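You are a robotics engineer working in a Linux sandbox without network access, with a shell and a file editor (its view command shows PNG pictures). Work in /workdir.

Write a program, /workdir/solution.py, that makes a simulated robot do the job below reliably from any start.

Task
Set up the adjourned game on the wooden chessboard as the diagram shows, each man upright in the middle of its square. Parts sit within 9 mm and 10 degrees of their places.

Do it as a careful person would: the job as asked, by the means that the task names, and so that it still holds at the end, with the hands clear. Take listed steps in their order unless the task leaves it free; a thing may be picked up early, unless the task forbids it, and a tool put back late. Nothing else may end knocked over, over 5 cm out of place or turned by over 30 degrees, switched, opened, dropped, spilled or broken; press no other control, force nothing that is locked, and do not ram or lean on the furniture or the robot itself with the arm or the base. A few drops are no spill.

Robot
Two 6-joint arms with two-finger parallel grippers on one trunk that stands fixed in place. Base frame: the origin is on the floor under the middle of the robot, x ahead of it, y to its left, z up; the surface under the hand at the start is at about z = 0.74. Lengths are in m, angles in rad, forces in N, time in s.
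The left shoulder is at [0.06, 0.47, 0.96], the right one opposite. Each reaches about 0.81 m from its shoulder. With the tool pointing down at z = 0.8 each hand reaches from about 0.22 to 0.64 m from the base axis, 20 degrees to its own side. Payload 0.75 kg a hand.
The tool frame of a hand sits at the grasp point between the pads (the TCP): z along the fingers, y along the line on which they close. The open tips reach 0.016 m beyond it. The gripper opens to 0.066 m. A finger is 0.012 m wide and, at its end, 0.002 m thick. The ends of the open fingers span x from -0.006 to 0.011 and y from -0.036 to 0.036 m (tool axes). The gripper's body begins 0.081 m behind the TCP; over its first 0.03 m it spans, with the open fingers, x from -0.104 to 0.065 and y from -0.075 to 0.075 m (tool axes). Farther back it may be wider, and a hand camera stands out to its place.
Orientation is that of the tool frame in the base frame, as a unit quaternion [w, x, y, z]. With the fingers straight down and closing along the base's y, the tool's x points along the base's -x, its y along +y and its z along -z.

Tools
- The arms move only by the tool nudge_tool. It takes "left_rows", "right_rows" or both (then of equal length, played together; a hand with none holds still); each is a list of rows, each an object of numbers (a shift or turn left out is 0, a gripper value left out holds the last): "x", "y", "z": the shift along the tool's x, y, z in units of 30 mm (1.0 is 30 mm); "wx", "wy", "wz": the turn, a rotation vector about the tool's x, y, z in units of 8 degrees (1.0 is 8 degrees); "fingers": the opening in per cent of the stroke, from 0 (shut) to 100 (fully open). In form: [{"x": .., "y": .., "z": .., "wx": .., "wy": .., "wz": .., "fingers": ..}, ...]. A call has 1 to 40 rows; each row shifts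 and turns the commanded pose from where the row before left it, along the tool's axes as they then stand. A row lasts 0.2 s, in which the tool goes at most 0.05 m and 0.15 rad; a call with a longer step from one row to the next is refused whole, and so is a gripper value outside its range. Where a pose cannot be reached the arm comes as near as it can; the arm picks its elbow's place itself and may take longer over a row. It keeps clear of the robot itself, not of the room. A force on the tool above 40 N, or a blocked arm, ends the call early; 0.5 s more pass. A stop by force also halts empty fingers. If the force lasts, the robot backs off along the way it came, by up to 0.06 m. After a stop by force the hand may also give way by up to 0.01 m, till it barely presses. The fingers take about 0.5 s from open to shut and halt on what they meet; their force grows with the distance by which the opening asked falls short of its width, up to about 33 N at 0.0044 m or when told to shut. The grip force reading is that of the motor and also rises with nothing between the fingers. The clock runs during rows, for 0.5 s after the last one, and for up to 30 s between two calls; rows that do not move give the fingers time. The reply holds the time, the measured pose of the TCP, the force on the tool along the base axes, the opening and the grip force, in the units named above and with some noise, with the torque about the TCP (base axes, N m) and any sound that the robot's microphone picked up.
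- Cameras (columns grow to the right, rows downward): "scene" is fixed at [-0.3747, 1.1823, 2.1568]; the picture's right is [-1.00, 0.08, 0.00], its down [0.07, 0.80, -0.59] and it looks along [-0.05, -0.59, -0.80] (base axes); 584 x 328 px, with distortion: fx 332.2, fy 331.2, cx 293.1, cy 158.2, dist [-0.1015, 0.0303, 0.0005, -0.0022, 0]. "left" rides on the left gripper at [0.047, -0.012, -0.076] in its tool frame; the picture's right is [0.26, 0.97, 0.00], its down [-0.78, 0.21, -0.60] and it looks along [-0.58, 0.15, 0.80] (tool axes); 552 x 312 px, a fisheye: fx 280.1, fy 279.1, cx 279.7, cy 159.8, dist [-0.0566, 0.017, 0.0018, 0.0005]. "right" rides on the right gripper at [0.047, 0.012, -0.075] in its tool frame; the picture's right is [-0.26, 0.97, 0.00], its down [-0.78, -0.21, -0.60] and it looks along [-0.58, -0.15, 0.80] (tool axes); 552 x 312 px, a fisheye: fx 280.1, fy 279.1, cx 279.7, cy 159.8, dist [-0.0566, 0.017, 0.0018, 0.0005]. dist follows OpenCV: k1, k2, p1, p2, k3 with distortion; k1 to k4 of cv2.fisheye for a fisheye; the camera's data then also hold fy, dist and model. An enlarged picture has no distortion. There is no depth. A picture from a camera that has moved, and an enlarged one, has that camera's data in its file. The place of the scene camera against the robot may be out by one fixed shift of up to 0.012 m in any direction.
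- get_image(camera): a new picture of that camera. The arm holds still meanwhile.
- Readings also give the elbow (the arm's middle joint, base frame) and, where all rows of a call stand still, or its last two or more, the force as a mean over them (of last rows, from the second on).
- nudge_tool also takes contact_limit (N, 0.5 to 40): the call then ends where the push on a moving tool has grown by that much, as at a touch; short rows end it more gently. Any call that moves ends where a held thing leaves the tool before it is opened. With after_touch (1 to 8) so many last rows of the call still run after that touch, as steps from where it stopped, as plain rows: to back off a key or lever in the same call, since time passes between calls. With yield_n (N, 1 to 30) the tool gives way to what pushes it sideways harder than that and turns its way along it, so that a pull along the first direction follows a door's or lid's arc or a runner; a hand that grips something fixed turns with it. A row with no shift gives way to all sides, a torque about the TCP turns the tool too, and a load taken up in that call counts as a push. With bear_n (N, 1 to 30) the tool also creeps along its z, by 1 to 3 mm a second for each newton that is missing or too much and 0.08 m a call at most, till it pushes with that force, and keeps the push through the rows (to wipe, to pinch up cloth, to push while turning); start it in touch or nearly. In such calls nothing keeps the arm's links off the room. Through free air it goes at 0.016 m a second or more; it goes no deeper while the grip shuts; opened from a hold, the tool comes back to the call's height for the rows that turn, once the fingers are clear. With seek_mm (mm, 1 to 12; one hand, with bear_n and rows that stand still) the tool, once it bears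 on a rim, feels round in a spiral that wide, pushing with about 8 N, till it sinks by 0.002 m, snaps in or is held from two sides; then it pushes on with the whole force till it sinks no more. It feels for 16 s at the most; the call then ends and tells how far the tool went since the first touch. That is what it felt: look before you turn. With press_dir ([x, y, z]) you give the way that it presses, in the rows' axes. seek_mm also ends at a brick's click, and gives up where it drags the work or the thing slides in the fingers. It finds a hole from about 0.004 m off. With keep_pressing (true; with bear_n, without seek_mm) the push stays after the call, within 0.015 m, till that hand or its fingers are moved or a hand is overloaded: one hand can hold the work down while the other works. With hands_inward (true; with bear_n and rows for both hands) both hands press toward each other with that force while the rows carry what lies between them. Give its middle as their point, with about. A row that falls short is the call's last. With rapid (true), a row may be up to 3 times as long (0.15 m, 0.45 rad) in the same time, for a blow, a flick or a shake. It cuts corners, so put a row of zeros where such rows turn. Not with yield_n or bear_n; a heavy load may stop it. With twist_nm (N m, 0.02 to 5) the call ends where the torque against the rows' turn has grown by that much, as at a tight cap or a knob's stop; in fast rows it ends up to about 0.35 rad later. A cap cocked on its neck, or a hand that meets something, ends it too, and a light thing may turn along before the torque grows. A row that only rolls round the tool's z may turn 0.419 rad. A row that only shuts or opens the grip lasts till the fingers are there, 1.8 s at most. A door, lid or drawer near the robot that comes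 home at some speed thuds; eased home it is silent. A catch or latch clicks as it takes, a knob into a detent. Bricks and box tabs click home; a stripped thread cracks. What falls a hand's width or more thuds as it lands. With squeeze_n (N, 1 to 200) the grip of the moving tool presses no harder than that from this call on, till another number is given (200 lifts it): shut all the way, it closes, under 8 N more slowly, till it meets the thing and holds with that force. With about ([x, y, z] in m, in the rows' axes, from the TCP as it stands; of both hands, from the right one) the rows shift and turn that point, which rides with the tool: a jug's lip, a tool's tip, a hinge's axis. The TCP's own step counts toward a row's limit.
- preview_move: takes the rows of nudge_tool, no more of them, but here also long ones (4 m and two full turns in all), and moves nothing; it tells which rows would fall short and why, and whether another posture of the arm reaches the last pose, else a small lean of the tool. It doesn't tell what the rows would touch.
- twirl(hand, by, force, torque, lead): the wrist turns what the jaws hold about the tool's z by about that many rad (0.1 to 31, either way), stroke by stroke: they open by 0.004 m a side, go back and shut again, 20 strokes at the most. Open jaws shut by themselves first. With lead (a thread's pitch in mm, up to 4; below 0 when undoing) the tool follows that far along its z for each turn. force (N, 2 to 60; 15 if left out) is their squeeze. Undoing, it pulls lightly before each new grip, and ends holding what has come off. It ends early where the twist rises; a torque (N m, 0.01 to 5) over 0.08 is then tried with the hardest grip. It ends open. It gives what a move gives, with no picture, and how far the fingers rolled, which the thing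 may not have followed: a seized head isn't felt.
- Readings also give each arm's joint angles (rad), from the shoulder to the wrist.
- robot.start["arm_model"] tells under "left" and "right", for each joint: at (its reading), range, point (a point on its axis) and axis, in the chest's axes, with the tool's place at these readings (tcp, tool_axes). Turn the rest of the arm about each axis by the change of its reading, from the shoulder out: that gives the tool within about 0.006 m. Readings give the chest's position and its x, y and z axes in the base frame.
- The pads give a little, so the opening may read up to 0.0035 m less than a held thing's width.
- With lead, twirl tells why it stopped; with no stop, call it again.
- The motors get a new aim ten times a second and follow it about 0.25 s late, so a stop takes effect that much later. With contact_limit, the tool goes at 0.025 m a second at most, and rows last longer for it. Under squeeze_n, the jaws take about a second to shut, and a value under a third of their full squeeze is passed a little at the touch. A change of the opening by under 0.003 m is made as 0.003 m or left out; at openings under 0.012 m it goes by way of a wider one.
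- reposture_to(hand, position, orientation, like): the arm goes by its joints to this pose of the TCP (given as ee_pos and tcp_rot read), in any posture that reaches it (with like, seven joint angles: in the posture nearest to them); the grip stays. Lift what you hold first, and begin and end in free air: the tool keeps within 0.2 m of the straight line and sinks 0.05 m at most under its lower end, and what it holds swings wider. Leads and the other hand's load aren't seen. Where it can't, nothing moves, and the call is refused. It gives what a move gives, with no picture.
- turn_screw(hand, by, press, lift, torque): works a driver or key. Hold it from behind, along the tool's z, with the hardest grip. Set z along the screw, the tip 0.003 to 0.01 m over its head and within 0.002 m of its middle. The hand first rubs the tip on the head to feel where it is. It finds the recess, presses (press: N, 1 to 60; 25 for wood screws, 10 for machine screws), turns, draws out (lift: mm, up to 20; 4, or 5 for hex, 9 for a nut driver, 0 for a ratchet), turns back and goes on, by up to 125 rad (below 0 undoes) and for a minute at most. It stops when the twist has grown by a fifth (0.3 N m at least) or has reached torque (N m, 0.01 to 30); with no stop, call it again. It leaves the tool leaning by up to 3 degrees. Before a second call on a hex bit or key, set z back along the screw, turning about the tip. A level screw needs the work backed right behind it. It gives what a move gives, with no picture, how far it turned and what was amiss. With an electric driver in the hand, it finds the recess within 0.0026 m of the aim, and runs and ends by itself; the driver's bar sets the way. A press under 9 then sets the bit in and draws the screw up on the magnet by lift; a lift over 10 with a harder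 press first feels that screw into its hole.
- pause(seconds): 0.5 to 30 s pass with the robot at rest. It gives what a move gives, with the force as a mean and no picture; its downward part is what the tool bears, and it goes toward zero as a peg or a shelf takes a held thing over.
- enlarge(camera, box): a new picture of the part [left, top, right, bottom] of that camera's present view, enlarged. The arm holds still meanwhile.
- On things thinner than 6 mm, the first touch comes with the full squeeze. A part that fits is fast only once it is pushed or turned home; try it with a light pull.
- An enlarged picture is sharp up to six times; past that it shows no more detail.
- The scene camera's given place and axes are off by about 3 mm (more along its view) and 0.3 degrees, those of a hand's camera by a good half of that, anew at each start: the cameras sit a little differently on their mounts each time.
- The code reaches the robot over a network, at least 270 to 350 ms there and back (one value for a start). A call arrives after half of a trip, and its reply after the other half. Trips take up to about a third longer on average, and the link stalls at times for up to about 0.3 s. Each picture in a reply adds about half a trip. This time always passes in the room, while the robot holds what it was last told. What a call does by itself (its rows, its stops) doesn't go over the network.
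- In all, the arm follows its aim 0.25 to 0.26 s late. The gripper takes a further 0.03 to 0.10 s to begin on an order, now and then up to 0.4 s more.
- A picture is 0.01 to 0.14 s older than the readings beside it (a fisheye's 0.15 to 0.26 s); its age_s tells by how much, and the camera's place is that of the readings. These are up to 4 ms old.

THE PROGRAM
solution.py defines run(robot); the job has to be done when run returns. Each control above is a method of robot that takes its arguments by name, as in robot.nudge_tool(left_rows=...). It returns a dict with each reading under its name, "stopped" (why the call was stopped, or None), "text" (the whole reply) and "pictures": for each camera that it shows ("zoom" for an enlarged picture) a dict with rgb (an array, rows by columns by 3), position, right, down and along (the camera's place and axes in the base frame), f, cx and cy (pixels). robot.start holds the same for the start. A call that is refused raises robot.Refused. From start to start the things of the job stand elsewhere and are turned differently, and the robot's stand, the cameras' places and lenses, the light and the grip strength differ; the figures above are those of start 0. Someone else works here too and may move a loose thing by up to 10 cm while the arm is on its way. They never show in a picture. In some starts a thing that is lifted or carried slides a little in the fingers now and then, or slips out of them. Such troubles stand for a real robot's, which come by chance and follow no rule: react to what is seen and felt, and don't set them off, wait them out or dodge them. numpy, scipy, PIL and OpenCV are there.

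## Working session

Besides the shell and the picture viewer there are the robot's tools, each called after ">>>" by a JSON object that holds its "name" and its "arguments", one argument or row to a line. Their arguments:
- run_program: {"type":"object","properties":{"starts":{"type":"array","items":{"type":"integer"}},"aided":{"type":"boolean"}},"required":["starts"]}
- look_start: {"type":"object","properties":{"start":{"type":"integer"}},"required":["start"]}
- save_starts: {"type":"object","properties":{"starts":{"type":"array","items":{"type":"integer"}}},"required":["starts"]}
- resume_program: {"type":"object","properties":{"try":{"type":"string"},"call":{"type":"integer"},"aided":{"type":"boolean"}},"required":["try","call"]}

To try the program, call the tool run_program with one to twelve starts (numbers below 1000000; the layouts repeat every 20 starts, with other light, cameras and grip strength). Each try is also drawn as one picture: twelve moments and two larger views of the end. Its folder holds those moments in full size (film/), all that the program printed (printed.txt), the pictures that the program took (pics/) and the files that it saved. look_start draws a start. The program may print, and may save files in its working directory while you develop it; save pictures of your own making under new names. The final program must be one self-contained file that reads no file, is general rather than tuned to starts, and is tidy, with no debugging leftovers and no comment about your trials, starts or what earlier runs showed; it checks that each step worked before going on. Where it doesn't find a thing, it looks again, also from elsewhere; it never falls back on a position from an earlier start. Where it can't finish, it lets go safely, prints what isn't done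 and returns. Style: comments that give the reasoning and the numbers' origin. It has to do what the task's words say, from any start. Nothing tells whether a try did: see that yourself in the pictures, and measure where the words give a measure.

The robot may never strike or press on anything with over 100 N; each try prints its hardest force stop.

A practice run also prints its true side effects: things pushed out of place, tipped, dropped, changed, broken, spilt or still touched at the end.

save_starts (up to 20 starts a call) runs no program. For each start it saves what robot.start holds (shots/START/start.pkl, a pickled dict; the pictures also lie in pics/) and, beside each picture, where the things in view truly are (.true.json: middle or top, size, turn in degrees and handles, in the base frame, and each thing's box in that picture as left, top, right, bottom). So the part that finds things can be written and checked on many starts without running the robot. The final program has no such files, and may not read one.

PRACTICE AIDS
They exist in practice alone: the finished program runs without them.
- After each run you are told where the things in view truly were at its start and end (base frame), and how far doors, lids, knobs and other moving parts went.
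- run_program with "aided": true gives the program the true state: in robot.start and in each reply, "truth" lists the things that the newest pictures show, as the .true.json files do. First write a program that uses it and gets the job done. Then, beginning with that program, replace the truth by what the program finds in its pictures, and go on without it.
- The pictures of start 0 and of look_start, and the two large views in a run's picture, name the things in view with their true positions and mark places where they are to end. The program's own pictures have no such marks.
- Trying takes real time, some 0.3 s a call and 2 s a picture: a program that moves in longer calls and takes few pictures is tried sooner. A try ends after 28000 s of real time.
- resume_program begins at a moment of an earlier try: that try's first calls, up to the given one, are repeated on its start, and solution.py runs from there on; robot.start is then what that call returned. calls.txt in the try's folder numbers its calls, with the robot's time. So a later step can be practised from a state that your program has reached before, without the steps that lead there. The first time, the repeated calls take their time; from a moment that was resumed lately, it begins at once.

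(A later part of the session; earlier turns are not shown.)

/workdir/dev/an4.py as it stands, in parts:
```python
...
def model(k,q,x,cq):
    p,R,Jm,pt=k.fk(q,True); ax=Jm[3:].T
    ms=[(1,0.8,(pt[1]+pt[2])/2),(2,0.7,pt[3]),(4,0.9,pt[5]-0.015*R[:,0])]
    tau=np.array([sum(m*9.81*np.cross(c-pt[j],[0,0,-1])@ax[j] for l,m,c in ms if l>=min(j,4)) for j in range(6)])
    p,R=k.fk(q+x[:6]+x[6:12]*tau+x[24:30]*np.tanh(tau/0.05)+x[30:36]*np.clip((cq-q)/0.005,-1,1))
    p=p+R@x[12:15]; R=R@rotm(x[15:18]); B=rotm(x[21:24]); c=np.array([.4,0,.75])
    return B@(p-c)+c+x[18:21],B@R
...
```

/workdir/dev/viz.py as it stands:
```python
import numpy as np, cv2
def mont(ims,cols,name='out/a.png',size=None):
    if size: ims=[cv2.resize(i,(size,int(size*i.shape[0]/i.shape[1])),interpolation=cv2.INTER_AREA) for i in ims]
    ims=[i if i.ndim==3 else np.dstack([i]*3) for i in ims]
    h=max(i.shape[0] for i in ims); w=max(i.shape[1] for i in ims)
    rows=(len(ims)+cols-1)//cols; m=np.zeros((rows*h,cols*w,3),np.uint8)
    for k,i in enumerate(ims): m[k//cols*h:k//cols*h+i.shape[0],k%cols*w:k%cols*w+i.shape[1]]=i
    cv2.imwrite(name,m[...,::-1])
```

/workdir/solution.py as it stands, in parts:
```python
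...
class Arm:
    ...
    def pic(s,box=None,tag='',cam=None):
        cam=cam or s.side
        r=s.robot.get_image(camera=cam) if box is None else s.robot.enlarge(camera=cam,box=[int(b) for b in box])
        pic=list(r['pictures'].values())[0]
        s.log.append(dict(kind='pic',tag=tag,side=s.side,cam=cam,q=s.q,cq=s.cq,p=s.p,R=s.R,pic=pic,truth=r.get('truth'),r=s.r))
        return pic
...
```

```bash
cd /workdir; mkdir -p src; cat > src/10_geometry.py <<'E'
import itertools

import cv2
import numpy as np
from scipy import ndimage, optimize
from scipy.spatial.transform import Rotation

MM = 0.001
DEG = np.pi / 180
UP = np.array([0.0, 0.0, 1.0])


class Trouble(Exception):
    """A step did not work; the text tells what was seen or felt."""


# ---------------------------------------------------------------------------
# Geometry
# ---------------------------------------------------------------------------

def turn(vector):
    """The rotation matrix of a rotation vector."""
    return cv2.Rodrigues(np.asarray(vector, float))[0]


def turn_vector(rot):
    return Rotation.from_matrix(rot).as_rotvec()


def norm(v):
    return np.linalg.norm(v, axis=-1)


def unit(v):
    return v / (norm(v)[..., None] + 1e-12)


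def wrap(angle):
    return (angle + np.pi) % (2 * np.pi) - np.pi


def level(heading):
    """The level unit vector that points along this heading."""
    return np.array([np.cos(heading), np.sin(heading), 0.0])


def heading_of(v):
    return np.arctan2(v[1], v[0])


def hand_axes(heading, lean):
    """Tool axes with the fingers closing along a level line.

    The hand's camera faces along the heading, and the fingertips swing that
    way from straight down by the lean.
    """
    return turn(UP * heading) @ turn([0, -lean, 0]) @ np.diag([-1.0, 1.0, -1.0])


class Pose:
    """A place and axes; `a @ b` chains poses or carries points out of a's frame."""

    def __init__(self, pos=(0, 0, 0), rot=np.eye(3)):
        self.pos, self.rot = np.array(pos, float), np.array(rot, float)

    def __matmul__(self, other):
        if isinstance(other, Pose):
            return Pose(self @ other.pos, self.rot @ other.rot)
        return np.asarray(other, float) @ self.rot.T + self.pos

    def inverse(self):
        return Pose(-self.pos @ self.rot, self.rot.T)

    def shifted(self, by):
        return Pose(self.pos + by, self.rot)

    def step_to(self, other):
        """The shift and turn (base axes) that lead to the other pose."""
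        return np.r_[other.pos - self.pos, turn_vector(other.rot @ self.rot.T)]

    def stepped(self, step):
        return Pose(self.pos + step[:3], turn(step[3:]) @ self.rot)


def swing(point, vector):
    """The motion that turns by a rotation vector about a point."""
    rot = turn(vector)
    return Pose(point - rot @ point, rot)


def sample(image, pixels):
    """The image's values at pixel places of any array shape, interpolated."""
    flat = np.asarray(pixels, np.float32).reshape(-1, 2)
    table = np.zeros((len(flat) // 256 + 1, 256, 2), np.float32)
    table.reshape(-1, 2)[:len(flat)] = flat
    values = cv2.remap(image, table, None, cv2.INTER_LINEAR, borderMode=cv2.BORDER_REPLICATE)
    channels = image.shape[2:]
    return values.reshape(-1, *channels)[:len(flat)].reshape(np.shape(pixels)[:-1] + channels)


def mapped(homography, points):
    full = np.asarray(points, float) @ homography[:, :2].T + homography[:, 2]
    return full[..., :2] / full[..., 2:]


E
cat > src/20_view.py <<'E'
# ---------------------------------------------------------------------------
# Pictures and chequered patterns in them
# ---------------------------------------------------------------------------

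class View:
    """An enlarged picture (so without distortion) and where it was taken from."""

    def __init__(self, picture, pose):
        self.rgb = np.asarray(picture["rgb"], np.float32)
        self.gray = self.rgb.mean(axis=2)
        self.focal = picture["f"]
        self.centre = np.array([picture["cx"], picture["cy"]])
        self.pose = pose
        # 1 where the picture shows the room, 0 at its rim and on the fingers.
        self.clear = np.zeros(self.gray.shape, np.float32)
        self.clear[3:-3, 3:-3] = 1

    def project(self, points):
        local = (np.asarray(points) - self.pose.pos) @ self.pose.rot
        return self.centre + self.focal * local[..., :2] / np.maximum(local[..., 2:], MM)

    def on_level(self, pixels, z):
        """Where the rays through these pixels meet the level plane at height z."""
        flat = (np.asarray(pixels) - self.centre) / self.focal
        rays = flat @ self.pose.rot[:, :2].T + self.pose.rot[:, 2]
        return self.pose.pos + rays * (z - self.pose.pos[2]) / np.minimum(rays[..., 2:], -1e-3)

    def shows(self, points):
        return sample(self.clear, self.project(points)) > 0.99

    def hide(self, corners):
        """Marks what the convex body with these corners covers as not seen."""
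        pixels = np.clip(self.project(corners), -2e4, 2e4).astype(np.int32)
        cv2.fillConvexPoly(self.clear, cv2.convexHull(pixels), 0)

    def plane_pose(self, points, pixels):
        """The pose, in the camera's frame, of a plane with these points on it."""
        lens = np.array([[self.focal, 0, self.centre[0]], [0, self.focal, self.centre[1]], [0, 0, 1]])
        points = np.c_[points, np.zeros(len(points))]
        _, rot, pos = cv2.solvePnP(points, pixels, lens, None, flags=cv2.SOLVEPNP_SQPNP)
        rot, pos = cv2.solvePnPRefineLM(points, pixels, lens, None, rot, pos)
        return Pose(pos[:, 0], turn(rot))


def find_crossings(gray):
    """Points where four squares meet: their pixels and the two edges' directions."""
    blurred = cv2.GaussianBlur(gray, (0, 0), 2.0)
    xx, yy, xy = (cv2.Sobel(blurred, cv2.CV_32F, *order) for order in ((2, 0), (0, 2), (1, 1)))
    saddle = np.sqrt(np.maximum(xy * xy - xx * yy, 0))[6:-6, 6:-6]
    rows, columns = np.nonzero((saddle == cv2.dilate(saddle, np.ones((7, 7)))) & (saddle > 0.8))
    strongest = np.argsort(-saddle[rows, columns])[:2500]
    if len(strongest) == 0:
        return np.zeros((3, 0, 2))
    soft = cv2.GaussianBlur(gray, (0, 0), 1.0)
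    pixels = np.float32(np.c_[columns, rows][strongest, None] + 6)
    until = (cv2.TERM_CRITERIA_COUNT + cv2.TERM_CRITERIA_EPS, 20, 0.01)
    pixels = cv2.cornerSubPix(soft, pixels, (4, 4), (-1, -1), until)[:, 0].astype(float)
    # A ring round a true crossing looks the same after half a turn, and
    # changes once from dark to light in that half.
    angles = np.arange(32) * np.pi / 16
    ring = sample(soft, pixels[:, None] + 5 * np.c_[np.cos(angles), np.sin(angles)])
    even, odd = ring[:, :16] + ring[:, 16:], ring[:, :16] - ring[:, 16:]
    even -= (even.max(axis=1, keepdims=True) + even.min(axis=1, keepdims=True)) / 2
    after = np.roll(even, -1, axis=1)
    rises, falls = (even <= 0) & (after > 0), (even > 0) & (after <= 0)
    contrast = even.std(axis=1)
    good = (norm(odd) / 4 < 0.35 * contrast) & (rises.sum(axis=1) == 1) & (contrast > 3)
    edges = []
    for change in (rises, falls):
        at = np.arange(len(pixels)), change.argmax(axis=1)
        angle = (at[1] + even[at] / (even[at] - after[at] + 1e-9)) * np.pi / 16
        edges.append(np.c_[np.cos(angle), np.sin(angle)][good])
    return pixels[good], edges[0], edges[1]


def first_square(seed, pixels, edges, free):
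    """Four crossings round one square, anticlockwise as seen, or None."""
    offsets = pixels - pixels[seed]
    lengths, ways = norm(offsets), unit(offsets)
    near = []
    for own, other in (edges, edges[::-1]):
        # The next crossing along an edge has its dark and light sides swapped.
        fits = (np.abs(ways @ own[seed]) > 0.985) & (np.abs((ways * other).sum(axis=1)) > 0.985)
        choice = np.flatnonzero(fits & free & (lengths > 9))
        if len(choice) == 0:
            return None
        near.append(choice[lengths[choice].argmin()])
    if np.linalg.det(offsets[near]) > 0:
        near.reverse()
    misses = norm(offsets - offsets[near].sum(axis=0))
    corners = [seed, *near, misses.argmin()]
    if misses.min() > 0.3 * lengths[near].min() or len(set(corners)) < 4:
        return None
    return dict(zip([(0, 0), (1, 0), (0, 1), (1, 1)], corners))


def find_chequers(gray):
    """Each chequered patch as (whole-number places on its grid, pixels), largest first."""
    pixels, *edges = find_crossings(gray)
    free = np.ones(len(pixels), bool)
    patches = []
    for seed in range(len(pixels)):
        members = first_square(seed, pixels, edges, free) if free[seed] else None
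        while members:
            places, chosen = np.array(list(members), float), list(members.values())
            # Crossings are found to 0.1 px; one that is 0.8 px off is a stray.
            method = cv2.RANSAC if len(chosen) >= 9 else 0
            homography, kept = cv2.findHomography(places, pixels[chosen], method, 0.8)
            if homography is None or abs(np.linalg.det(homography)) < 1e-6:
                break
            exact = mapped(np.linalg.inv(homography), pixels)
            whole = np.rint(exact)
            beside = np.abs(whole[:, None] - places).max(axis=2).min(axis=1) <= (2 if method else 1)
            fits = free & beside & (np.abs(exact - whole).max(axis=1) < (0.06 if method else 0.1))
            grown = {**{tuple(whole[i]): i for i in np.flatnonzero(fits)}, **members}
            if len(grown) == len(members):
                kept = kept[:, 0] > 0
                if method and kept.sum() >= 9:
                    patches.append((places[kept], pixels[chosen][kept]))
                    free[chosen] = False
                break
            members = grown
    return sorted(patches, key=lambda patch: -len(patch[0]))


def grid_middle(places):
    """The middle one of a chessboard's 7 x 7 crossings, if the patch spans them all."""
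    middle = []
    for along in places.T:
        lines, counts = np.unique(along, return_counts=True)
        lines = lines[counts >= 2]
        if len(lines) == 0 or np.ptp(lines) != 6:
            return None
        middle.append(lines[0] + 3)
    return np.array(middle)


E
cat > src/30_arm.py <<'E'
# ---------------------------------------------------------------------------
# The arms
# ---------------------------------------------------------------------------

JOINTS = [0, 1, 3, 4, 5, 6]    # the third of the seven listed joints is fixed

# Friction lets each joint come to rest this far (rad) short of its command:
# half the gap between its readings when it comes from either side.
FRICTION = np.array([0.0045, 0.013, 0.0085, 0.002, 0.002, 0.006])


class Chain:
    """An arm's kinematics, with errors that make the real arm differ from the model.

    The errors are a small shift and turn before each joint and before the
    tool (7 x 6 numbers), and each joint's give under the hand's weight (6).
    """

    def __init__(self, model, chest):
        self.zero = np.array(model["at"])[JOINTS]
        self.limits = np.array(model["range"])[JOINTS]
        self.points = chest @ np.array(model["point"])[JOINTS]
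        self.axes = unit(np.array(model["axis"])[JOINTS] @ chest.rot.T)
        tool_axes = Rotation.from_matrix(np.array(model["tool_axes"]).T).as_matrix()
        self.tool = chest @ Pose(model["tcp"], tool_axes)
        self.set_errors(np.zeros(48))

    def set_errors(self, errors):
        self.errors = errors
        self.flaws = [swing(point, error[3:]).shifted(error[:3]) for point, error
                      in zip([*self.points, self.tool.pos], errors[:42].reshape(7, 6))]

    def walk(self, angles):
        """The tool's pose and, for each joint and the tool, the turn and place it has got."""
        frame, rots, places = Pose(), [], []
        for flaw, point, axis, angle in zip(self.flaws, self.points, self.axes, angles - self.zero):
            frame = frame @ flaw
            rots.append(frame.rot)
            places.append(frame @ point)
            frame = frame @ swing(point, axis * angle)
        frame = frame @ self.flaws[6]
        tool = frame @ self.tool
        return tool, np.array([*rots, frame.rot]), np.array([*places, tool.pos])

    def state(self, angles):
        """The tool's pose and its derivatives by the joint angles and by the errors."""
        tool, rots, places = self.walk(angles)
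        axes = np.einsum("jab,jb->ja", rots[:6], self.axes)
        # The hand's weight acts about midway between the wrist and the tips.
        levers = -np.cross(axes, (places[4] + tool.pos) / 2 - places[:6])[:, 2]
        if self.errors.any():
            tool, rots, places = self.walk(angles + self.errors[42:] * levers)
        by_angle = np.c_[np.cross(axes, tool.pos - places[:6]), axes].T
        by_flaw = np.zeros((6, 7, 6))
        by_flaw[:3, :, :3] = by_flaw[3:, :, 3:] = rots.transpose(1, 0, 2)
        by_flaw[:3, :, 3:] = np.cross(rots.transpose(0, 2, 1),
                                      (tool.pos - places)[:, None]).transpose(2, 0, 1)
        return tool, by_angle, np.c_[by_flaw.reshape(6, 42), by_angle * levers]

    def pose(self, angles):
        return self.state(angles)[0]

    def solve(self, goal, angles):
        """The joint angles next to the given ones that reach a pose, or None."""
        for _ in range(40):
            tool, by_angle, _ = self.state(angles)
            miss = tool.step_to(goal)
            if np.abs(miss).max() < 2e-5:
                return angles
            step = np.linalg.solve(by_angle.T @ by_angle + 1e-6 * np.eye(6), by_angle.T @ miss)
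            angles = angles + step * min(1, 0.4 / np.abs(step).max())
        return None

    def spread(self):
        """How large the errors may be, as a covariance.

        The robot's description speaks of 2 to 6 degrees and some millimetres:
        the degrees go to the joints' zeros, and the links are nearly right.
        """
        spread = np.diag(np.r_[np.tile([1.5 * MM] * 3 + [0.2 * DEG] * 3, 7), [0.03] * 6] ** 2)
        for joint, (axis, size) in enumerate(zip(self.axes, [1, 1, 1, 3, 2, 2])):
            block = slice(6 * joint + 3, 6 * joint + 6)
            spread[block, block] += np.outer(axis, axis) * (size * DEG) ** 2
        return spread


def camera_pose(picture):
    axes = np.c_[picture["right"], picture["down"], picture["along"]]
    return Pose(picture["position"], Rotation.from_matrix(axes).as_matrix())


class Arm:
    """One arm with its hand and camera. Its poses are true ones, not readings."""

    def __init__(self, robot, side):
        self.robot, self.side = robot, side
        start = robot.start
        chest = Pose(start["chest position"], np.array(start["chest axes"]).T)
        self.as_read = Chain(start["arm_model"][side], chest)
        self.real = Chain(start["arm_model"][side], chest)
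        self.shoulder = self.as_read.points[1]
        self.take_readings(start)
        self.command = self.as_read.pose(self.angles)
        self.droop = np.zeros(6)    # where a joint would rest without friction, less its command
        self.lens = start["pictures"][side]
        self.mount = self.command.inverse() @ camera_pose(self.lens)

    def take_readings(self, reply):
        w, x, y, z = reply[self.side + "_tcp_rot"]
        read = Pose(reply[self.side + "_ee_pos"], Rotation.from_quat([x, y, z, w]).as_matrix())
        angles = np.array(reply[self.side + "_joint angles"])[JOINTS]
        # The angles (to 0.5 mrad), the place (0.1 mm) and the axes (1 mrad)
        # are rounded apart, so together they tell more than each alone.
        tool, by_angle, _ = self.as_read.state(angles)
        weights = np.array([5, 5, 5, 0.5, 0.5, 0.5]) ** 2
        self.angles = angles + np.linalg.solve(by_angle.T * weights @ by_angle + np.eye(6),
                                               by_angle.T * weights @ tool.step_to(read))
        self.opening = reply[self.side + "_opening"]

    @property
    def pose(self):
        return self.real.pose(self.angles)

    def outward(self, point):
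        """The heading from the shoulder to a point."""
        return heading_of(point - self.shoulder)

    def posture(self, goal):
        """The joint angles, elbow up, that reach a pose with room to spare, or None."""
        chain = self.as_read
        upper, fore = chain.points[2] - self.shoulder, chain.points[4] - chain.points[2]
        wrist = goal @ (chain.tool.inverse() @ chain.points[4]) - self.shoulder
        if norm(wrist) > norm(upper) + norm(fore):
            return None
        angles = self.real.solve(goal, self.angles)
        if angles is None or (np.abs(angles - chain.limits.mean(axis=1))
                              > np.ptp(chain.limits, axis=1) / 2 - 0.04).any():
            return None
        return angles

    def rows_for(self, commands):
        """Rows that lead the commanded pose through these joint angles."""
        rows, poses, at = [], [], self.command
        for angles in commands:
            step = at.step_to(self.as_read.pose(angles))
            parts = int(max(norm(step[:3]) / 0.049, norm(step[3:]) / 0.148)) + 1
            for _ in range(parts):
                units = np.r_[step[:3] @ at.rot / 0.03, step[3:] @ at.rot / (8 * DEG)] / parts
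                rows.append(dict(zip(("x", "y", "z", "wx", "wy", "wz"), map(float, units))))
                at = at.stepped(step / parts)
                poses.append(at)
        return rows, poses

    def send(self, rows, **options):
        reply = self.robot.nudge_tool(**{self.side + "_rows": rows}, **options)
        self.take_readings(reply)
        return reply

    def follow(self, path, **options):
        """Goes through joint angles, one set a row, making up for the joints' friction."""
        steps = np.diff([self.angles, *path], axis=0)
        # Each joint is led by its friction in the way that it has to go, and
        # is eased at the end, so that it doesn't creep on.
        leads = FRICTION * np.clip(steps / 0.0006, -1, 1)
        commands = list(path + leads - self.droop)
        rows, poses = self.rows_for([*commands, commands[-1], path[-1] - self.droop])
        for first in range(0, len(rows), 40):
            reply = self.send(rows[first:first + 40], **options)
            self.command = poses[:first + 40][-1]
            if reply["stopped"]:
                raise Trouble(f"the {self.side} arm was stopped: {reply['stopped']}")
        led = np.abs(leads[-1]) >= FRICTION
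        self.droop += 0.7 * led * np.clip(self.angles - path[-1], -0.01, 0.01)

    def move(self, *goals, pace=0.03):
        """Goes along straight lines through poses, by at most `pace` metres a row."""
        path, at, angles = [], self.pose, self.angles
        for goal in goals:
            step = at.step_to(goal)
            count = int(max(norm(step[:3]) / pace, norm(step[3:]) / 0.12)) + 1
            for share in np.arange(1, count + 1) / count:
                angles = self.real.solve(at.stepped(step * share), angles)
                if angles is None:
                    raise Trouble(f"the {self.side} arm can't reach {goal.pos.round(3)}")
                path.append(angles)
            at = goal
        self.follow(np.array(path))

    def set_fingers(self, opening, **options):
        return self.send([{"fingers": float(np.clip(100 * opening / 0.066, 0, 100))}], **options)

    def look(self, at=None, width=1.3):
        """An enlarged picture about `width` rad across, toward a point or straight ahead."""
        lens, camera = self.lens, self.pose @ self.mount
        way = UP if at is None else unit(camera.inverse() @ at)
        # In a fisheye the distance from the picture's middle goes with the angle.
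        middle = [lens["cx"], lens["cy"]] + lens["f"] * np.arccos(way[2]) * unit(way[:2])
        size = np.array(lens["rgb"].shape[1::-1])
        middle = np.clip(middle, 10, size - 10)
        half = np.minimum(lens["f"] * width / 2, np.minimum(middle, size - middle))
        box = [int(edge) for edge in np.r_[middle - half, middle + half]]
        picture = self.robot.enlarge(camera=self.side, box=box)["pictures"]["zoom"]
        view = View(picture, camera)
        return view


E
cat > src/40_board.py <<'E'
# ---------------------------------------------------------------------------
# The wooden board, which also serves to calibrate the arms
# ---------------------------------------------------------------------------

TABLE_Z = 0.74            # from the robot's description
SQUARE = 38 * MM          # measured: a board of 340 mm with a border of 18 mm
BOARD_HALF = 170 * MM
BOARD_THICK = 13 * MM


class Board:
    """The board's pose (x toward its far side, z up) and the sightings that it rests on."""

    def __init__(self, arms):
        self.arms = arms
        self.pose = None
        self.sightings = []    # (arm, its joint angles, its camera's pose in the board's frame)

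    def patch_in(self, view):
        """The level chequered patch at table height: (places, its pose to the camera)."""
        for places, pixels in find_chequers(view.gray):
            seen = view.plane_pose(places * SQUARE, pixels)
            middle = view.pose @ seen @ np.r_[places.mean(axis=0) * SQUARE, 0]
            if (view.pose @ seen).rot[2, 2] > np.cos(12 * DEG) and abs(middle[2] - TABLE_Z) < 0.07:
                return places, seen
        return None, None

    def find(self, arm):
        """Looks for the board till one picture shows all of its rows and files."""
        spots = [np.array([x, y, TABLE_Z]) for x in (0.4, 0.55) for y in (0, 0.15, -0.15)]
        for attempt in range(10):
            view = arm.look(width=1.6)
            places, seen = self.patch_in(view)
            if places is None:
                spot = spots[attempt % len(spots)]
            else:
                middle = grid_middle(places)
                patch = view.pose @ seen
                spot = patch @ np.r_[(places.mean(axis=0) if middle is None else middle) * SQUARE, 0]
                if middle is not None:
                    quarters = np.rint(heading_of(patch.rot[:, 0]) / (90 * DEG))
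                    seen = seen @ Pose(np.r_[middle * SQUARE, 0], turn(-UP * quarters * 90 * DEG))
                    self.pose = Pose(spot, turn(UP * heading_of((view.pose @ seen).rot[:, 0])))
                    self.sightings.append((arm, arm.angles, seen.inverse()))
                    self.adjust()
                    return
            heading = arm.outward(spot)
            out = min(norm((spot - arm.shoulder)[:2]) - 0.2, 0.45) - 0.03 * (attempt % 3)
            place = np.r_[(arm.shoulder + out * level(heading))[:2], TABLE_Z + 0.33]
            arm.move(Pose(place, hand_axes(heading, 12 * DEG)))
        raise Trouble("the wooden board was not found")

    def sight(self, arm, view):
        """Adds what a picture shows of the board. Gives the hand's miss, or None."""
        places, seen = self.patch_in(view)
        if places is None or len(places) < 12:
            return None
        # The patch doesn't tell which squares it has; the hand's place does,
        # which is known to much less than half a square.
        hand = self.pose.inverse() @ arm.pose
        own = (arm.mount @ seen).inverse()
        quarters = np.rint(turn_vector(hand.rot @ own.rot.T)[2] / (90 * DEG))
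        own = Pose(rot=turn(UP * quarters * 90 * DEG)) @ own
        own = own.shifted(np.rint((hand.pos - own.pos) / SQUARE) * [SQUARE, SQUARE, 0])
        self.sightings.append((arm, arm.angles, own @ arm.mount))
        self.adjust()
        return hand.step_to(own)

    def adjust(self):
        """Fits both arms' errors and the board's place and turn to all sightings."""
        prior = np.zeros((100, 100))
        blocks = {arm: slice(48 * i, 48 * i + 48) for i, arm in enumerate(self.arms)}
        for arm, block in blocks.items():
            prior[block, block] = np.linalg.inv(arm.real.spread())
        noise = np.array([0.25 * MM] * 3 + [0.06 * DEG] * 3)    # of one sighting
        for _ in range(2):
            normal = prior.copy()
            pull = -prior @ np.concatenate([*(arm.real.errors for arm in self.arms), np.zeros(4)])
            for arm, angles, camera in self.sightings:
                tool, _, by_error = arm.real.state(angles)
                seen = self.pose @ camera @ arm.mount.inverse()
                slope = np.zeros((6, 100))
                slope[:, blocks[arm]] = by_error
                slope[:3, 96:99] = -np.eye(3)
                slope[:, 99] = -np.r_[np.cross(UP, seen.pos - self.pose.pos), UP]
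                normal += slope.T / noise ** 2 @ slope
                pull += slope.T / noise ** 2 @ tool.step_to(seen)
            step = np.linalg.solve(normal, pull)
            for arm, block in blocks.items():
                arm.real.set_errors(arm.real.errors + step[block])
            self.pose = self.pose.stepped(np.r_[step[96:99], UP * step[99]])


E
cat > dev/x_collect.py <<'E'
import pickle, time
np.set_printoptions(precision=1,suppress=True,linewidth=200,floatmode='fixed',sign=' ')
LOG=[]
def pp(p): return (p.pos,p.rot)
def run(robot):
    t0=time.time(); out=open('notes.txt','w')
    def P(*a): print(*a,file=out,flush=True)
    L,R=Arm(robot,'left'),Arm(robot,'right'); B=Board([L,R])
    _en=robot.enlarge
    class Rb:
        def __getattr__(s,k): return getattr(robot,k)
        def enlarge(s,camera,box):
            r=_en(camera=camera,box=box); A=L if camera=='left' else R
            pic=r['pictures']['zoom']; LOG.append(dict(tag=TAG[0],side=camera,pic=pic,q=A.angles,op=A.opening))
            d=(A.as_read.pose(A.angles)@Pose([0.04714,-0.0124 if camera=='left' else 0.0124,-0.0755],A.mount.rot)).step_to(camera_pose(pic)); P('   drift',d*1e3)
            for t in r.get('truth',[]): TR[t['name'],tuple(t['centre'])]=t
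            return r
    TAG=['']; TR={(t['name'],tuple(t['centre'])):t for t in robot.start['truth']}
    L.robot=R.robot=Rb()
    def mv(A,*g,**k):
        A.move(*g,**k); e=g[-1].step_to(A.pose); P('mv',TAG[0],A.side,e[:3]*1e3,np.degrees(e[3:]),'droop',A.droop*1e3)
    def park(A): mv(A,Pose([0.33,A.shoulder[1]*1.05,1.02],hand_axes(0,0)))
    try:
        park(R); TAG[0]='find'; B.find(L); P('board',B.pose.pos*1e3)
        for A,O in ((L,R),(R,L)):
            TAG[0]='cal'; sg=np.sign(A.shoulder[1])
            for back,side,h,twist,lean in [(.16,0,.22,0,0),(.10,.1,.14,-45,0),(.2,.12,.10,-35,15),(.22,0,.12,0,28),(.2,-.12,.2,40,5),(.08,-.14,.12,75,0),(.1,0,.07,0,8),(.07,.14,.2,-80,-8)]:
                hd=A.outward(B.pose.pos); d=norm((B.pose.pos-A.shoulder)[:2])
                p=A.shoulder+min(d-back,0.54)*level(hd)+side*level(hd+np.pi/2); p[2]=B.pose.pos[2]+max(h,.11)
                mv(A,Pose(p,hand_axes(hd+twist*DEG,lean*DEG))); m=B.sight(A,A.look())
                P('  miss',None if m is None else (m[:3]*1e3,np.degrees(m[3:])),B.pose.pos*1e3)
            TAG[0]='diagram'
            D=B.pose.pos+[0.32,0,0.13]
            for k,p in enumerate([B.pose.pos+[-0.05,sg*0.12,0.27],B.pose.pos+[0.03,sg*0.08,0.25]]):
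                hd=heading_of(D-p); g=None
                while g is None or A.posture(g) is None:
                    g=Pose(p,hand_axes(heading_of(D-p),25*DEG)); p=p+0.02*unit(A.shoulder-p)*[1,1,0]
                mv(A,Pose(p,g.rot)); A.look(); A.look(D,0.8)
            TAG[0]='tray'
            men=[t for t in TR.values() if t['name'].startswith('white' if A is L else 'black')]
            c=np.mean([t['centre'] for t in men],0); hd=A.outward(c)
            for back,h,lean,tw in [(0.02,0.18,-12,0),(0.12,0.15,5,0),(0.10,0.14,0,70),(0.10,0.14,0,-70)]:
                mv(A,Pose(c-back*level(hd+tw*DEG)+UP*h,hand_axes(hd+tw*DEG,lean*DEG))); A.look(c,0.95)
            TAG[0]='fingers'
            for op in (0.033,0.012,0.066): A.set_fingers(op); A.look(width=1.5); A.look(A.pose.pos,0.9)
            men=[t for t in TR.values() if t['name'].startswith('white' if A is L else 'black')]
            for t in men:
                c=np.array(t['centre']); TAG[0]='hover '+t['name']
                if 'pawn' in t['name'] or 'knight' in t['name'] or 'rook' in t['name']:
                    g=Pose([c[0],c[1],0.84],hand_axes(A.outward(c),0)); mv(A,g); mv(A,g); mv(A,g.shifted(-0.012*UP),pace=0.006); A.look(c,0.8)
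            mv(A,A.pose.shifted(UP*0.05))
            c=np.mean([t['centre'] for t in men],0)
            for hd in (-sg*65*DEG,):
                p=c-0.12*level(hd); p[2]=0.80
                g=Pose(p,hand_axes(hd,25*DEG))
                if A.posture(g) is None or p[0]<0.3: continue
                mv(A,g.shifted(UP*0.1),g)
                for t in men:
                    TAG[0]='side '+t['name']; A.look(np.array(t['centre']),0.4)
                mv(A,g.shifted(UP*0.1))
            TAG[0]='park'; park(A)
    finally:
        pickle.dump(dict(start=robot.start,log=LOG,truth=list(TR.values()),board=pp(B.pose),err={A.side:A.real.errors for A in (L,R)},sight=[(a.side,q,pp(c)) for a,q,c in B.sightings]),open('log.pkl','wb'))
        print(time.time()-t0)
E
cat src/[1-4]*.py dev/x_collect.py > solution.py
python3 -c "
import pickle,time
exec(open('solution.py').read())
class R: start=pickle.load(open('shots/0/start.pkl','rb'))
A=Arm(R,'left'); print(A.pose.pos*1e3,A.pose.rot*1e3,Rotation.from_quat([0.003,1,0.01,-0.007]).as_matrix()*1e3,A.mount.pos*1e3)
t=time.time(); print(A.posture(Pose([.4,.1,.8],hand_axes(-1,0.3))),time.time()-t)
"
```

```text
[ 352.2   15.1  998.0] [[-999.9    5.9  -14.3]
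 [   5.6  999.8   19.6]
 [  14.5   19.5 -999.7]] [[-999.9    6.1  -13.9]
 [   5.9  999.8   20.0]
 [  14.1   20.0 -999.7]] [ 45.9 -13.1 -76.3]
[ 0.8  0.6  1.7  0.1  0.6 -0.3] 0.0019598007202148438
```

>>> {"name": "run_program", "arguments": {
  "starts": [1,10,14,15],
  "aided": true
}}

```text
start 1: the program ran to its end; ended at 214 s after 139 calls; force stops 0; side effects: none; picture: runs/005_start1/film.png
truly, at the start (base frame, m): wooden chessboard middle [0.424, -0.007, 0.746], turned -88.0 degrees; white wooden king middle [0.364, 0.234, 0.778], turned -102.0 degrees; white wooden queen middle [0.407, 0.296, 0.774], turned 120.0 degrees; white wooden rook middle [0.352, 0.284, 0.765], turned -68.0 degrees; white wooden bishop middle [0.469, 0.298, 0.77], turned -137.0 degrees; white wooden knight middle [0.473, 0.247, 0.767], turned 44.0 degrees; white wooden pawn middle [0.419, 0.239, 0.762], turned 122.0 degrees; white wooden pawn middle [0.528, 0.252, 0.762], turned -133.0 degrees; white wooden pawn middle [0.519, 0.303, 0.762], turned -151.0 degrees; black wooden king middle [0.377, -0.304, 0.778], turned -179.0 degrees; black wooden queen middle [0.486, -0.309, 0.774], turned 12.0 degrees; black wooden rook middle [0.547, -0.259, 0.765], turned -130.0 degrees; black wooden bishop middle [0.436, -0.254, 0.77], turned -136.0 degrees; black wooden knight middle [0.486, -0.26, 0.767], turned 85.0 degrees; black wooden pawn middle [0.428, -0.311, 0.762], turned -93.0 degrees; black wooden pawn middle [0.539, -0.313, 0.762], turned -155.0 degrees
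truly, at the end (base frame, m): wooden chessboard middle [0.424, -0.007, 0.746], turned -88.0 degrees; white wooden king middle [0.364, 0.234, 0.778], turned -102.0 degrees; white wooden queen middle [0.407, 0.296, 0.774], turned 120.0 degrees; white wooden rook middle [0.352, 0.284, 0.765], turned -68.0 degrees; white wooden knight middle [0.473, 0.247, 0.767], turned 44.0 degrees; white wooden pawn middle [0.419, 0.239, 0.762], turned 122.0 degrees; white wooden pawn middle [0.528, 0.252, 0.762], turned -133.0 degrees; white wooden pawn middle [0.519, 0.303, 0.762], turned -151.0 degrees; black wooden king middle [0.377, -0.304, 0.778], turned -179.0 degrees; black wooden queen middle [0.486, -0.309, 0.774], turned 12.0 degrees; black wooden rook middle [0.547, -0.259, 0.765], turned -130.0 degrees; black wooden bishop middle [0.436, -0.254, 0.77], turned -136.0 degrees; black wooden knight middle [0.486, -0.26, 0.767], turned 85.0 degrees; black wooden pawn middle [0.428, -0.311, 0.762], turned -93.0 degrees; black wooden pawn middle [0.539, -0.313, 0.762], turned -155.0 degrees; black wooden pawn middle [0.375, -0.254, 0.762], turned 166.0 degrees
241.44843292236328

start 10: the program crashed; ended at 85 s after 55 calls; force stops 0; side effects: none; picture: runs/005_start10/film.png
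truly, at the start (base frame, m): wooden chessboard middle [0.535, -0.056, 0.746], turned -88.0 degrees; white wooden king middle [0.455, 0.184, 0.778], turned -102.0 degrees; white wooden queen middle [0.498, 0.246, 0.774], turned 120.0 degrees; white wooden rook middle [0.443, 0.234, 0.765], turned -69.0 degrees; white wooden bishop middle [0.56, 0.247, 0.77], turned -137.0 degrees; white wooden knight middle [0.563, 0.197, 0.767], turned 44.0 degrees; white wooden pawn middle [0.51, 0.189, 0.762], turned 122.0 degrees; white wooden pawn middle [0.619, 0.201, 0.762], turned -134.0 degrees; white wooden pawn middle [0.61, 0.252, 0.762], turned -151.0 degrees; black wooden king middle [0.462, -0.398, 0.778], turned -170.0 degrees; black wooden queen middle [0.571, -0.386, 0.774], turned 21.0 degrees; black wooden rook middle [0.623, -0.327, 0.765], turned -121.0 degrees; black wooden bishop middle [0.513, -0.339, 0.77], turned -127.0 degrees; black wooden knight middle [0.563, -0.337, 0.767], turned 94.0 degrees; black wooden pawn middle [0.514, -0.397, 0.762], turned -84.0 degrees; black wooden pawn middle [0.624, -0.381, 0.762], turned -146.0 degrees
truly, at the end (base frame, m): wooden chessboard middle [0.535, -0.056, 0.746], turned -88.0 degrees; white wooden king middle [0.455, 0.184, 0.778], turned -102.0 degrees; white wooden queen middle [0.498, 0.246, 0.774], turned 120.0 degrees; white wooden rook middle [0.443, 0.234, 0.765], turned -69.0 degrees; white wooden bishop middle [0.56, 0.247, 0.77], turned -137.0 degrees; white wooden knight middle [0.563, 0.197, 0.767], turned 44.0 degrees; white wooden pawn middle [0.51, 0.189, 0.762], turned 122.0 degrees; white wooden pawn middle [0.619, 0.201, 0.762], turned -134.0 degrees; white wooden pawn middle [0.61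, 0.252, 0.762], turned -151.0 degrees; black wooden king middle [0.462, -0.398, 0.778], turned -170.0 degrees; black wooden rook middle [0.623, -0.327, 0.765], turned -121.0 degrees; black wooden pawn middle [0.453, -0.349, 0.762], turned 175.0 degrees; white chessmen tray middle [0.532, 0.219, 0.747], turned -83.0 degrees; black chessmen tray middle [0.541, -0.365, 0.747], turned -84.0 degrees; chess diagram middle [0.849, -0.018, 0.873], turned -93.0 degrees
94.16013884544373
Traceback (most recent call last):
  File "solution.py", line 591, in run
    g=Pose([c[0],c[1],0.84],hand_axes(A.outward(c),0)); mv(A,g); mv(A,g); mv(A,g.shifted(-0.012*UP),pace=0.006); A.look(c,0.8)
                                                        ~~^^^^^
  File "solution.py", line 562, in mv
    A.move(*g,**k); e=g[-1].step_to(A.pose); P('mv',TAG[0],A.side,e[:3]*1e3,np.degrees(e[3:]),'droop',A.droop*1e3)
    ~~~~~~^^^^^^^^
  File "solution.py", line 426, in move
    raise Trouble(f"the {self.side} arm can't reach {goal.pos.round(3)}")
<run_path>.Trouble: the left arm can't reach [ 0.6  0.2  0.8]

start 14: the program ran to its end; ended at 213 s after 139 calls; force stops 0; side effects: none; picture: runs/005_start14/film.png
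truly, at the start (base frame, m): wooden chessboard middle [0.422, -0.124, 0.746], turned -90.0 degrees; white wooden king middle [0.358, 0.145, 0.778], turned -111.0 degrees; white wooden queen middle [0.41, 0.199, 0.774], turned 111.0 degrees; white wooden rook middle [0.354, 0.197, 0.765], turned -78.0 degrees; white wooden bishop middle [0.472, 0.191, 0.77], turned -146.0 degrees; white wooden knight middle [0.467, 0.141, 0.767], turned 35.0 degrees; white wooden pawn middle [0.413, 0.141, 0.762], turned 113.0 degrees; white wooden pawn middle [0.523, 0.137, 0.762], turned -143.0 degrees; white wooden pawn middle [0.522, 0.188, 0.762], turned -160.0 degrees; black wooden king middle [0.371, -0.43, 0.778], turned -174.0 degrees; black wooden queen middle [0.48, -0.426, 0.774], turned 17.0 degrees; black wooden rook middle [0.537, -0.371, 0.765], turned -125.0 degrees; black wooden bishop middle [0.426, -0.375, 0.77], turned -131.0 degrees; black wooden knight middle [0.476, -0.377, 0.767], turned 90.0 degrees; black wooden pawn middle [0.423, -0.433, 0.762], turned -88.0 degrees; black wooden pawn middle [0.534, -0.425, 0.762], turned -150.0 degrees
truly, at the end (base frame, m): wooden chessboard middle [0.422, -0.124, 0.746], turned -90.0 degrees; white wooden king middle [0.358, 0.145, 0.778], turned -110.0 degrees; white wooden queen middle [0.41, 0.199, 0.774], turned 111.0 degrees; white wooden rook middle [0.354, 0.197, 0.765], turned -78.0 degrees; white wooden knight middle [0.467, 0.141, 0.767], turned 35.0 degrees; white wooden pawn middle [0.413, 0.141, 0.762], turned 113.0 degrees; white wooden pawn middle [0.523, 0.137, 0.762], turned -143.0 degrees; white wooden pawn middle [0.522, 0.188, 0.762], turned -160.0 degrees; black wooden king middle [0.371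, -0.43, 0.778], turned -174.0 degrees; black wooden queen middle [0.48, -0.426, 0.774], turned 17.0 degrees; black wooden rook middle [0.537, -0.371, 0.765], turned -125.0 degrees; black wooden bishop middle [0.426, -0.375, 0.77], turned -131.0 degrees; black wooden knight middle [0.476, -0.377, 0.767], turned 90.0 degrees; black wooden pawn middle [0.423, -0.433, 0.762], turned -88.0 degrees; black wooden pawn middle [0.534, -0.425, 0.762], turned -150.0 degrees; black wooden pawn middle [0.365, -0.381, 0.762], turned 171.0 degrees
234.24538326263428

start 15: the program ran to its end; ended at 195 s after 139 calls; force stops 0; side effects: none; picture: runs/005_start15/film.png
truly, at the start (base frame, m): wooden chessboard middle [0.348, -0.07, 0.746], turned -91.0 degrees; white wooden king middle [0.288, 0.169, 0.778], turned -102.0 degrees; white wooden queen middle [0.331, 0.23, 0.774], turned 120.0 degrees; white wooden rook middle [0.276, 0.219, 0.765], turned -69.0 degrees; white wooden bishop middle [0.394, 0.232, 0.77], turned -137.0 degrees; white wooden knight middle [0.396, 0.181, 0.767], turned 43.0 degrees; white wooden pawn middle [0.343, 0.173, 0.762], turned 122.0 degrees; white wooden pawn middle [0.452, 0.186, 0.762], turned -134.0 degrees; white wooden pawn middle [0.444, 0.236, 0.762], turned -151.0 degrees; black wooden king middle [0.293, -0.364, 0.778], turned -179.0 degrees; black wooden queen middle [0.402, -0.368, 0.774], turned 12.0 degrees; black wooden rook middle [0.462, -0.318, 0.765], turned -129.0 degrees; black wooden bishop middle [0.352, -0.314, 0.77], turned -136.0 degrees; black wooden knight middle [0.401, -0.319, 0.767], turned 85.0 degrees; black wooden pawn middle [0.344, -0.37, 0.762], turned -92.0 degrees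; black wooden pawn middle [0.455, -0.371, 0.762], turned -154.0 degrees
truly, at the end (base frame, m): wooden chessboard middle [0.348, -0.07, 0.746], turned -91.0 degrees; white wooden king middle [0.33, 0.15, 0.761], turned -115.0 degrees; white wooden queen middle [0.331, 0.23, 0.774], turned 120.0 degrees; white wooden rook middle [0.276, 0.219, 0.765], turned -69.0 degrees; white wooden bishop middle [0.394, 0.232, 0.77], turned -137.0 degrees; white wooden knight middle [0.396, 0.181, 0.767], turned 43.0 degrees; white wooden pawn middle [0.343, 0.173, 0.762], turned 122.0 degrees; white wooden pawn middle [0.452, 0.186, 0.762], turned -134.0 degrees; white wooden pawn middle [0.444, 0.236, 0.762], turned -151.0 degrees; black wooden king middle [0.293, -0.364, 0.778], turned -179.0 degrees; black wooden queen middle [0.402, -0.368, 0.774], turned 12.0 degrees; black wooden rook middle [0.462, -0.318, 0.765], turned -129.0 degrees; black wooden bishop middle [0.352, -0.314, 0.77], turned -136.0 degrees; black wooden knight middle [0.401, -0.319, 0.767], turned 85.0 degrees; black wooden pawn middle [0.344, -0.37, 0.762], turned -92.0 degrees; black wooden pawn middle [0.455, -0.371, 0.762], turned -154.0 degrees
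217.49075865745544
```

```bash
cd /workdir; grep -v drift runs/005_start14/notes.txt | sed 's/array//g' | head -42 | cut -c1-150; grep drift runs/005_start14/notes.txt | head -12; cat runs/005_start15/notes.txt | grep "hover white" | head -6;  python3 -c "
import sys; sys.path.insert(0,'dev')
from viz import *; import pickle
ims=[]
for s in (1,10,14,15):
    d=pickle.load(open(f'runs/005_start{s}/log.pkl','rb'))
    print([t for t in d['truth'] if 'tray' in t['name'] or 'diag' in t['name']])
    P=[e for e in d['log'] if e['tag']=='diagram']
    ims+=[P[i]['pic']['rgb'] for i in (0,1,-1)]
mont(ims,4,size=400)"
```

```text
mv  right [-1.9  0.6  0.9] [ 0.1 -0.1  0.3] droop [ 0.0 -5.1  2.6  1.7  1.9 -3.6]
board [ 435.5 -108.6  761.6]
mv cal left [ 0.2  1.3 -4.4] [ 0.4  0.3 -0.0] droop [-1.1  2.3  6.3 -0.1 -2.1 -1.4]
  miss (([ 0.1,  5.0,  8.3]), ([-0.7, -0.3,  0.2])) [ 426.4 -125.4  737.7]
mv cal left [ 1.3 -1.2  0.6] [-0.3  0.3  0.1] droop [-3.2  7.5 -0.7  5.2  3.6 -2.8]
  miss (([ 2.1, -6.8,  0.1]), ([-0.1, -0.5, -0.0])) [ 434.6 -113.7  735.9]
mv cal left [-0.8  1.1 -0.1] [-0.2  0.2 -0.1] droop [-5.1  5.6  3.7  9.9  2.9 -8.2]
  miss (([-1.9,  0.9, -8.9]), ([-0.1, -0.6, -0.4])) [ 428.1 -107.1  773.1]
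mv cal left [-2.2 -4.0  4.6] [-0.8 -0.5 -0.4] droop [ 1.5  0.3  3.2  6.2 -2.5 -3.4]
  miss (([-2.5,  5.3, -1.1]), ([-0.2,  0.1, -0.3])) [ 425.6 -108.4  772.8]
mv cal left [ 2.0  2.1  0.5] [ 0.3 -0.5  0.1] droop [ 0.7 -2.4  6.9 -0.8 -2.0 -2.6]
  miss (([-2.0,  0.7, -0.2]), ([-0.4,  0.0, -0.1])) [ 424.9 -112.7  768.6]
mv cal left [ 2.8  0.2 -2.2] [ 0.2 -0.2  0.1] droop [-1.6  3.3  1.1 -4.0  0.1 -3.0]
  miss (([-2.7,  3.1,  0.0]), ([-0.3, -0.2,  0.0])) [ 425.4 -114.9  756.8]
mv cal left [-0.3  0.9 -3.3] [-0.0  0.3  0.5] droop [-3.0  5.0  5.8 -0.6 -4.5  0.7]
  miss (([-0.4,  0.5, -0.3]), ([ 0.1,  0.2, -0.3])) [ 422.6 -115.4  755.6]
mv cal left [-4.2 -1.8  0.5] [-0.5  0.5 -0.2] droop [ -0.6  -2.0  12.8   6.4 -10.2   2.7]
  miss (([-1.1,  0.7,  1.8]), ([ 0.1, -0.1,  0.1])) [ 423.5 -116.7  756.6]
mv diagram left [-0.7  0.4  2.4] [-0.0 -0.2 -0.2] droop [ 0.3 -5.1 12.8  5.5 -8.6  0.3]
mv diagram left [ 3.2  1.4 -1.5] [ 0.2  0.1  0.4] droop [-3.7  1.0  5.8  5.3 -3.4 -0.1]
mv tray left [-0.9 -0.7  0.1] [-0.3  0.3 -0.1] droop [-3.9  0.3  6.7  9.8 -3.5 -1.9]
mv tray left [ 1.8 -2.1  2.8] [-0.7 -0.3 -0.4] droop [-5.7 -1.4  2.1  9.8 -4.4 -8.9]
mv tray left [-1.2  3.2 -0.2] [ 0.4  0.3 -0.0] droop [ -7.3  -5.0   8.5   9.4  -1.8 -10.4]
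mv tray left [-0.7 -2.6 -3.4] [ 0.1  0.6  0.1] droop [-4.4  2.0  2.9  9.4  2.0 -7.5]
mv hover white wooden rook left [ 1.7 -0.4  3.0] [-0.5 -0.3 -0.2] droop [ -6.7   2.0   2.9   9.4   0.2 -13.1]
mv hover white wooden rook left [-0.6 -2.6  2.4] [-0.4 -0.5 -0.2] droop [ -2.6  -3.0   2.9   9.2  -3.7 -10.8]
mv hover white wooden rook left [-4.0  0.4 -2.2] [ 0.3  0.6 -0.1] droop [ 0.9 -1.6  6.9  9.2 -1.9 -9.8]
mv hover white wooden knight left [-1.4  1.6  1.3] [-0.1  0.1  0.4] droop [-0.4 -8.6 13.9 11.2 -5.0 -7.5]
mv hover white wooden knight left [-1.3  0.6 -2.0] [ 0.2  0.4 -0.0] droop [-0.2 -6.5 15.1 12.0 -3.1 -7.9]
mv hover white wooden knight left [ 0.9 -0.7 -0.3] [ 0.1  0.1  0.3] droop [-0.2 -1.7  8.1 12.0  2.8 -7.9]
mv hover white wooden pawn left [ 2.9 -1.4 -0.4] [-0.2 -0.2 -0.1] droop [ -1.6   3.2   1.1  12.0   2.3 -10.3]
mv hover white wooden pawn left [ 0.7  0.8 -0.1] [-0.0 -0.1  0.2] droop [-2.7  2.4  2.8 12.0 -0.1 -8.0]
mv hover white wooden pawn left [-0.4 -0.5  1.4] [-0.1 -0.2 -0.1] droop [-1.4 -0.4  4.4 10.8 -1.0 -6.8]
mv hover white wooden pawn left [ 0.9  1.0 -1.1] [-0.0  0.3  0.5] droop [-3.9  4.2 -2.2 10.8  3.6 -3.4]
mv hover white wooden pawn left [-1.0 -2.3 -3.9] [-0.1  0.0 -0.1] droop [-1.3  8.0 -0.6 12.1 -2.6 -2.1]
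mv hover white wooden pawn left [-0.4  1.5  0.4] [-0.0  0.3 -0.2] droop [-3.4  6.5  1.7 14.4 -0.2 -6.7]
mv hover white wooden pawn left [ 0.5  0.3 -1.9] [ 0.1  0.1  0.3] droop [-4.0 10.9 -2.1 14.2  1.4 -3.2]
mv hover white wooden pawn left [-0.3 -1.1 -1.7] [ 0.1  0.1 -0.3] droop [-2.4 14.3 -4.7 14.2  1.8 -5.4]
mv hover white wooden pawn left [-1.0 -2.2  2.2] [-0.3  0.1  0.2] droop [-0.6 12.4 -6.6 14.2  5.0 -2.5]
mv hover white wooden pawn left [-0.4 -0.3 -2.8] [-0.1  0.1 -0.0] droop [-0.6 14.1 -3.0 14.2  0.2 -3.6]
mv hover white wooden pawn left [ 1.5 -2.7  4.5] [-0.9 -0.5 -0.5] droop [ -2.0   8.5  -4.9  21.2   7.2 -10.6]
mv side white wooden pawn left [-1.9  2.5  2.1] [-0.2 -0.4 -0.0] droop [ -6.4   1.5   2.1  26.9   5.2 -17.6]
   drift [ 1.6 -2.5 -6.9  9.1  4.1 -0.5]
   drift [ 0.7 -0.4  1.0  2.8  4.1 -0.1]
   drift [ 0.7 -0.4  0.6  1.1  0.3  0.1]
   drift [ 0.5 -0.7  0.5  0.5  1.1 -0.0]
   drift [ 1.0 -0.2  0.5  5.0 -0.1  2.6]
   drift [ 1.0 -0.8  0.6 -0.2  0.7 -0.2]
   drift [ 1.1 -0.8  0.7 -0.2  0.4  0.3]
   drift [ 0.2  0.2  0.8  4.9  4.9 -4.6]
   drift [ 1.0 -0.6  0.9  1.7  0.7  0.1]
   drift [ 1.2 -0.7  0.8 -0.3  0.9  0.2]
   drift [ 1.3 -0.7  0.8 -0.2  1.0  0.2]
   drift [ 0.9 -0.7  0.8 -0.9  1.5  0.6]
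mv hover white wooden rook left [-1.2 -0.9  0.7] [-0.3 -0.2 -0.4] droop [ 1.9 -0.6  5.5  9.5 -4.4 -8.3]
mv hover white wooden rook left [ 0.2 -0.1 -0.5] [ 0.0 -0.3  0.2] droop [ 3.2 -0.2  6.8  9.5 -7.8 -2.4]
mv hover white wooden rook left [ 0.4  1.1  0.6] [ 0.2  0.2  0.0] droop [ 1.0 -0.5  5.0  9.8 -1.6 -4.3]
mv hover white wooden knight left [ 2.2  1.9  0.1] [-0.2 -0.1  0.1] droop [-3.8 -1.2  5.9  9.8 -4.3 -8.4]
mv hover white wooden knight left [-1.1 -0.4  0.1] [ 0.3 -0.0  0.1] droop [-1.0 -1.3  5.8  6.4 -2.3 -2.7]
mv hover white wooden knight left [-1.5  0.7 -0.1] [ 0.1  0.2 -0.4] droop [-0.8 -2.9  9.0  8.0 -1.4 -8.2]
[]
[]
[]
[]
```

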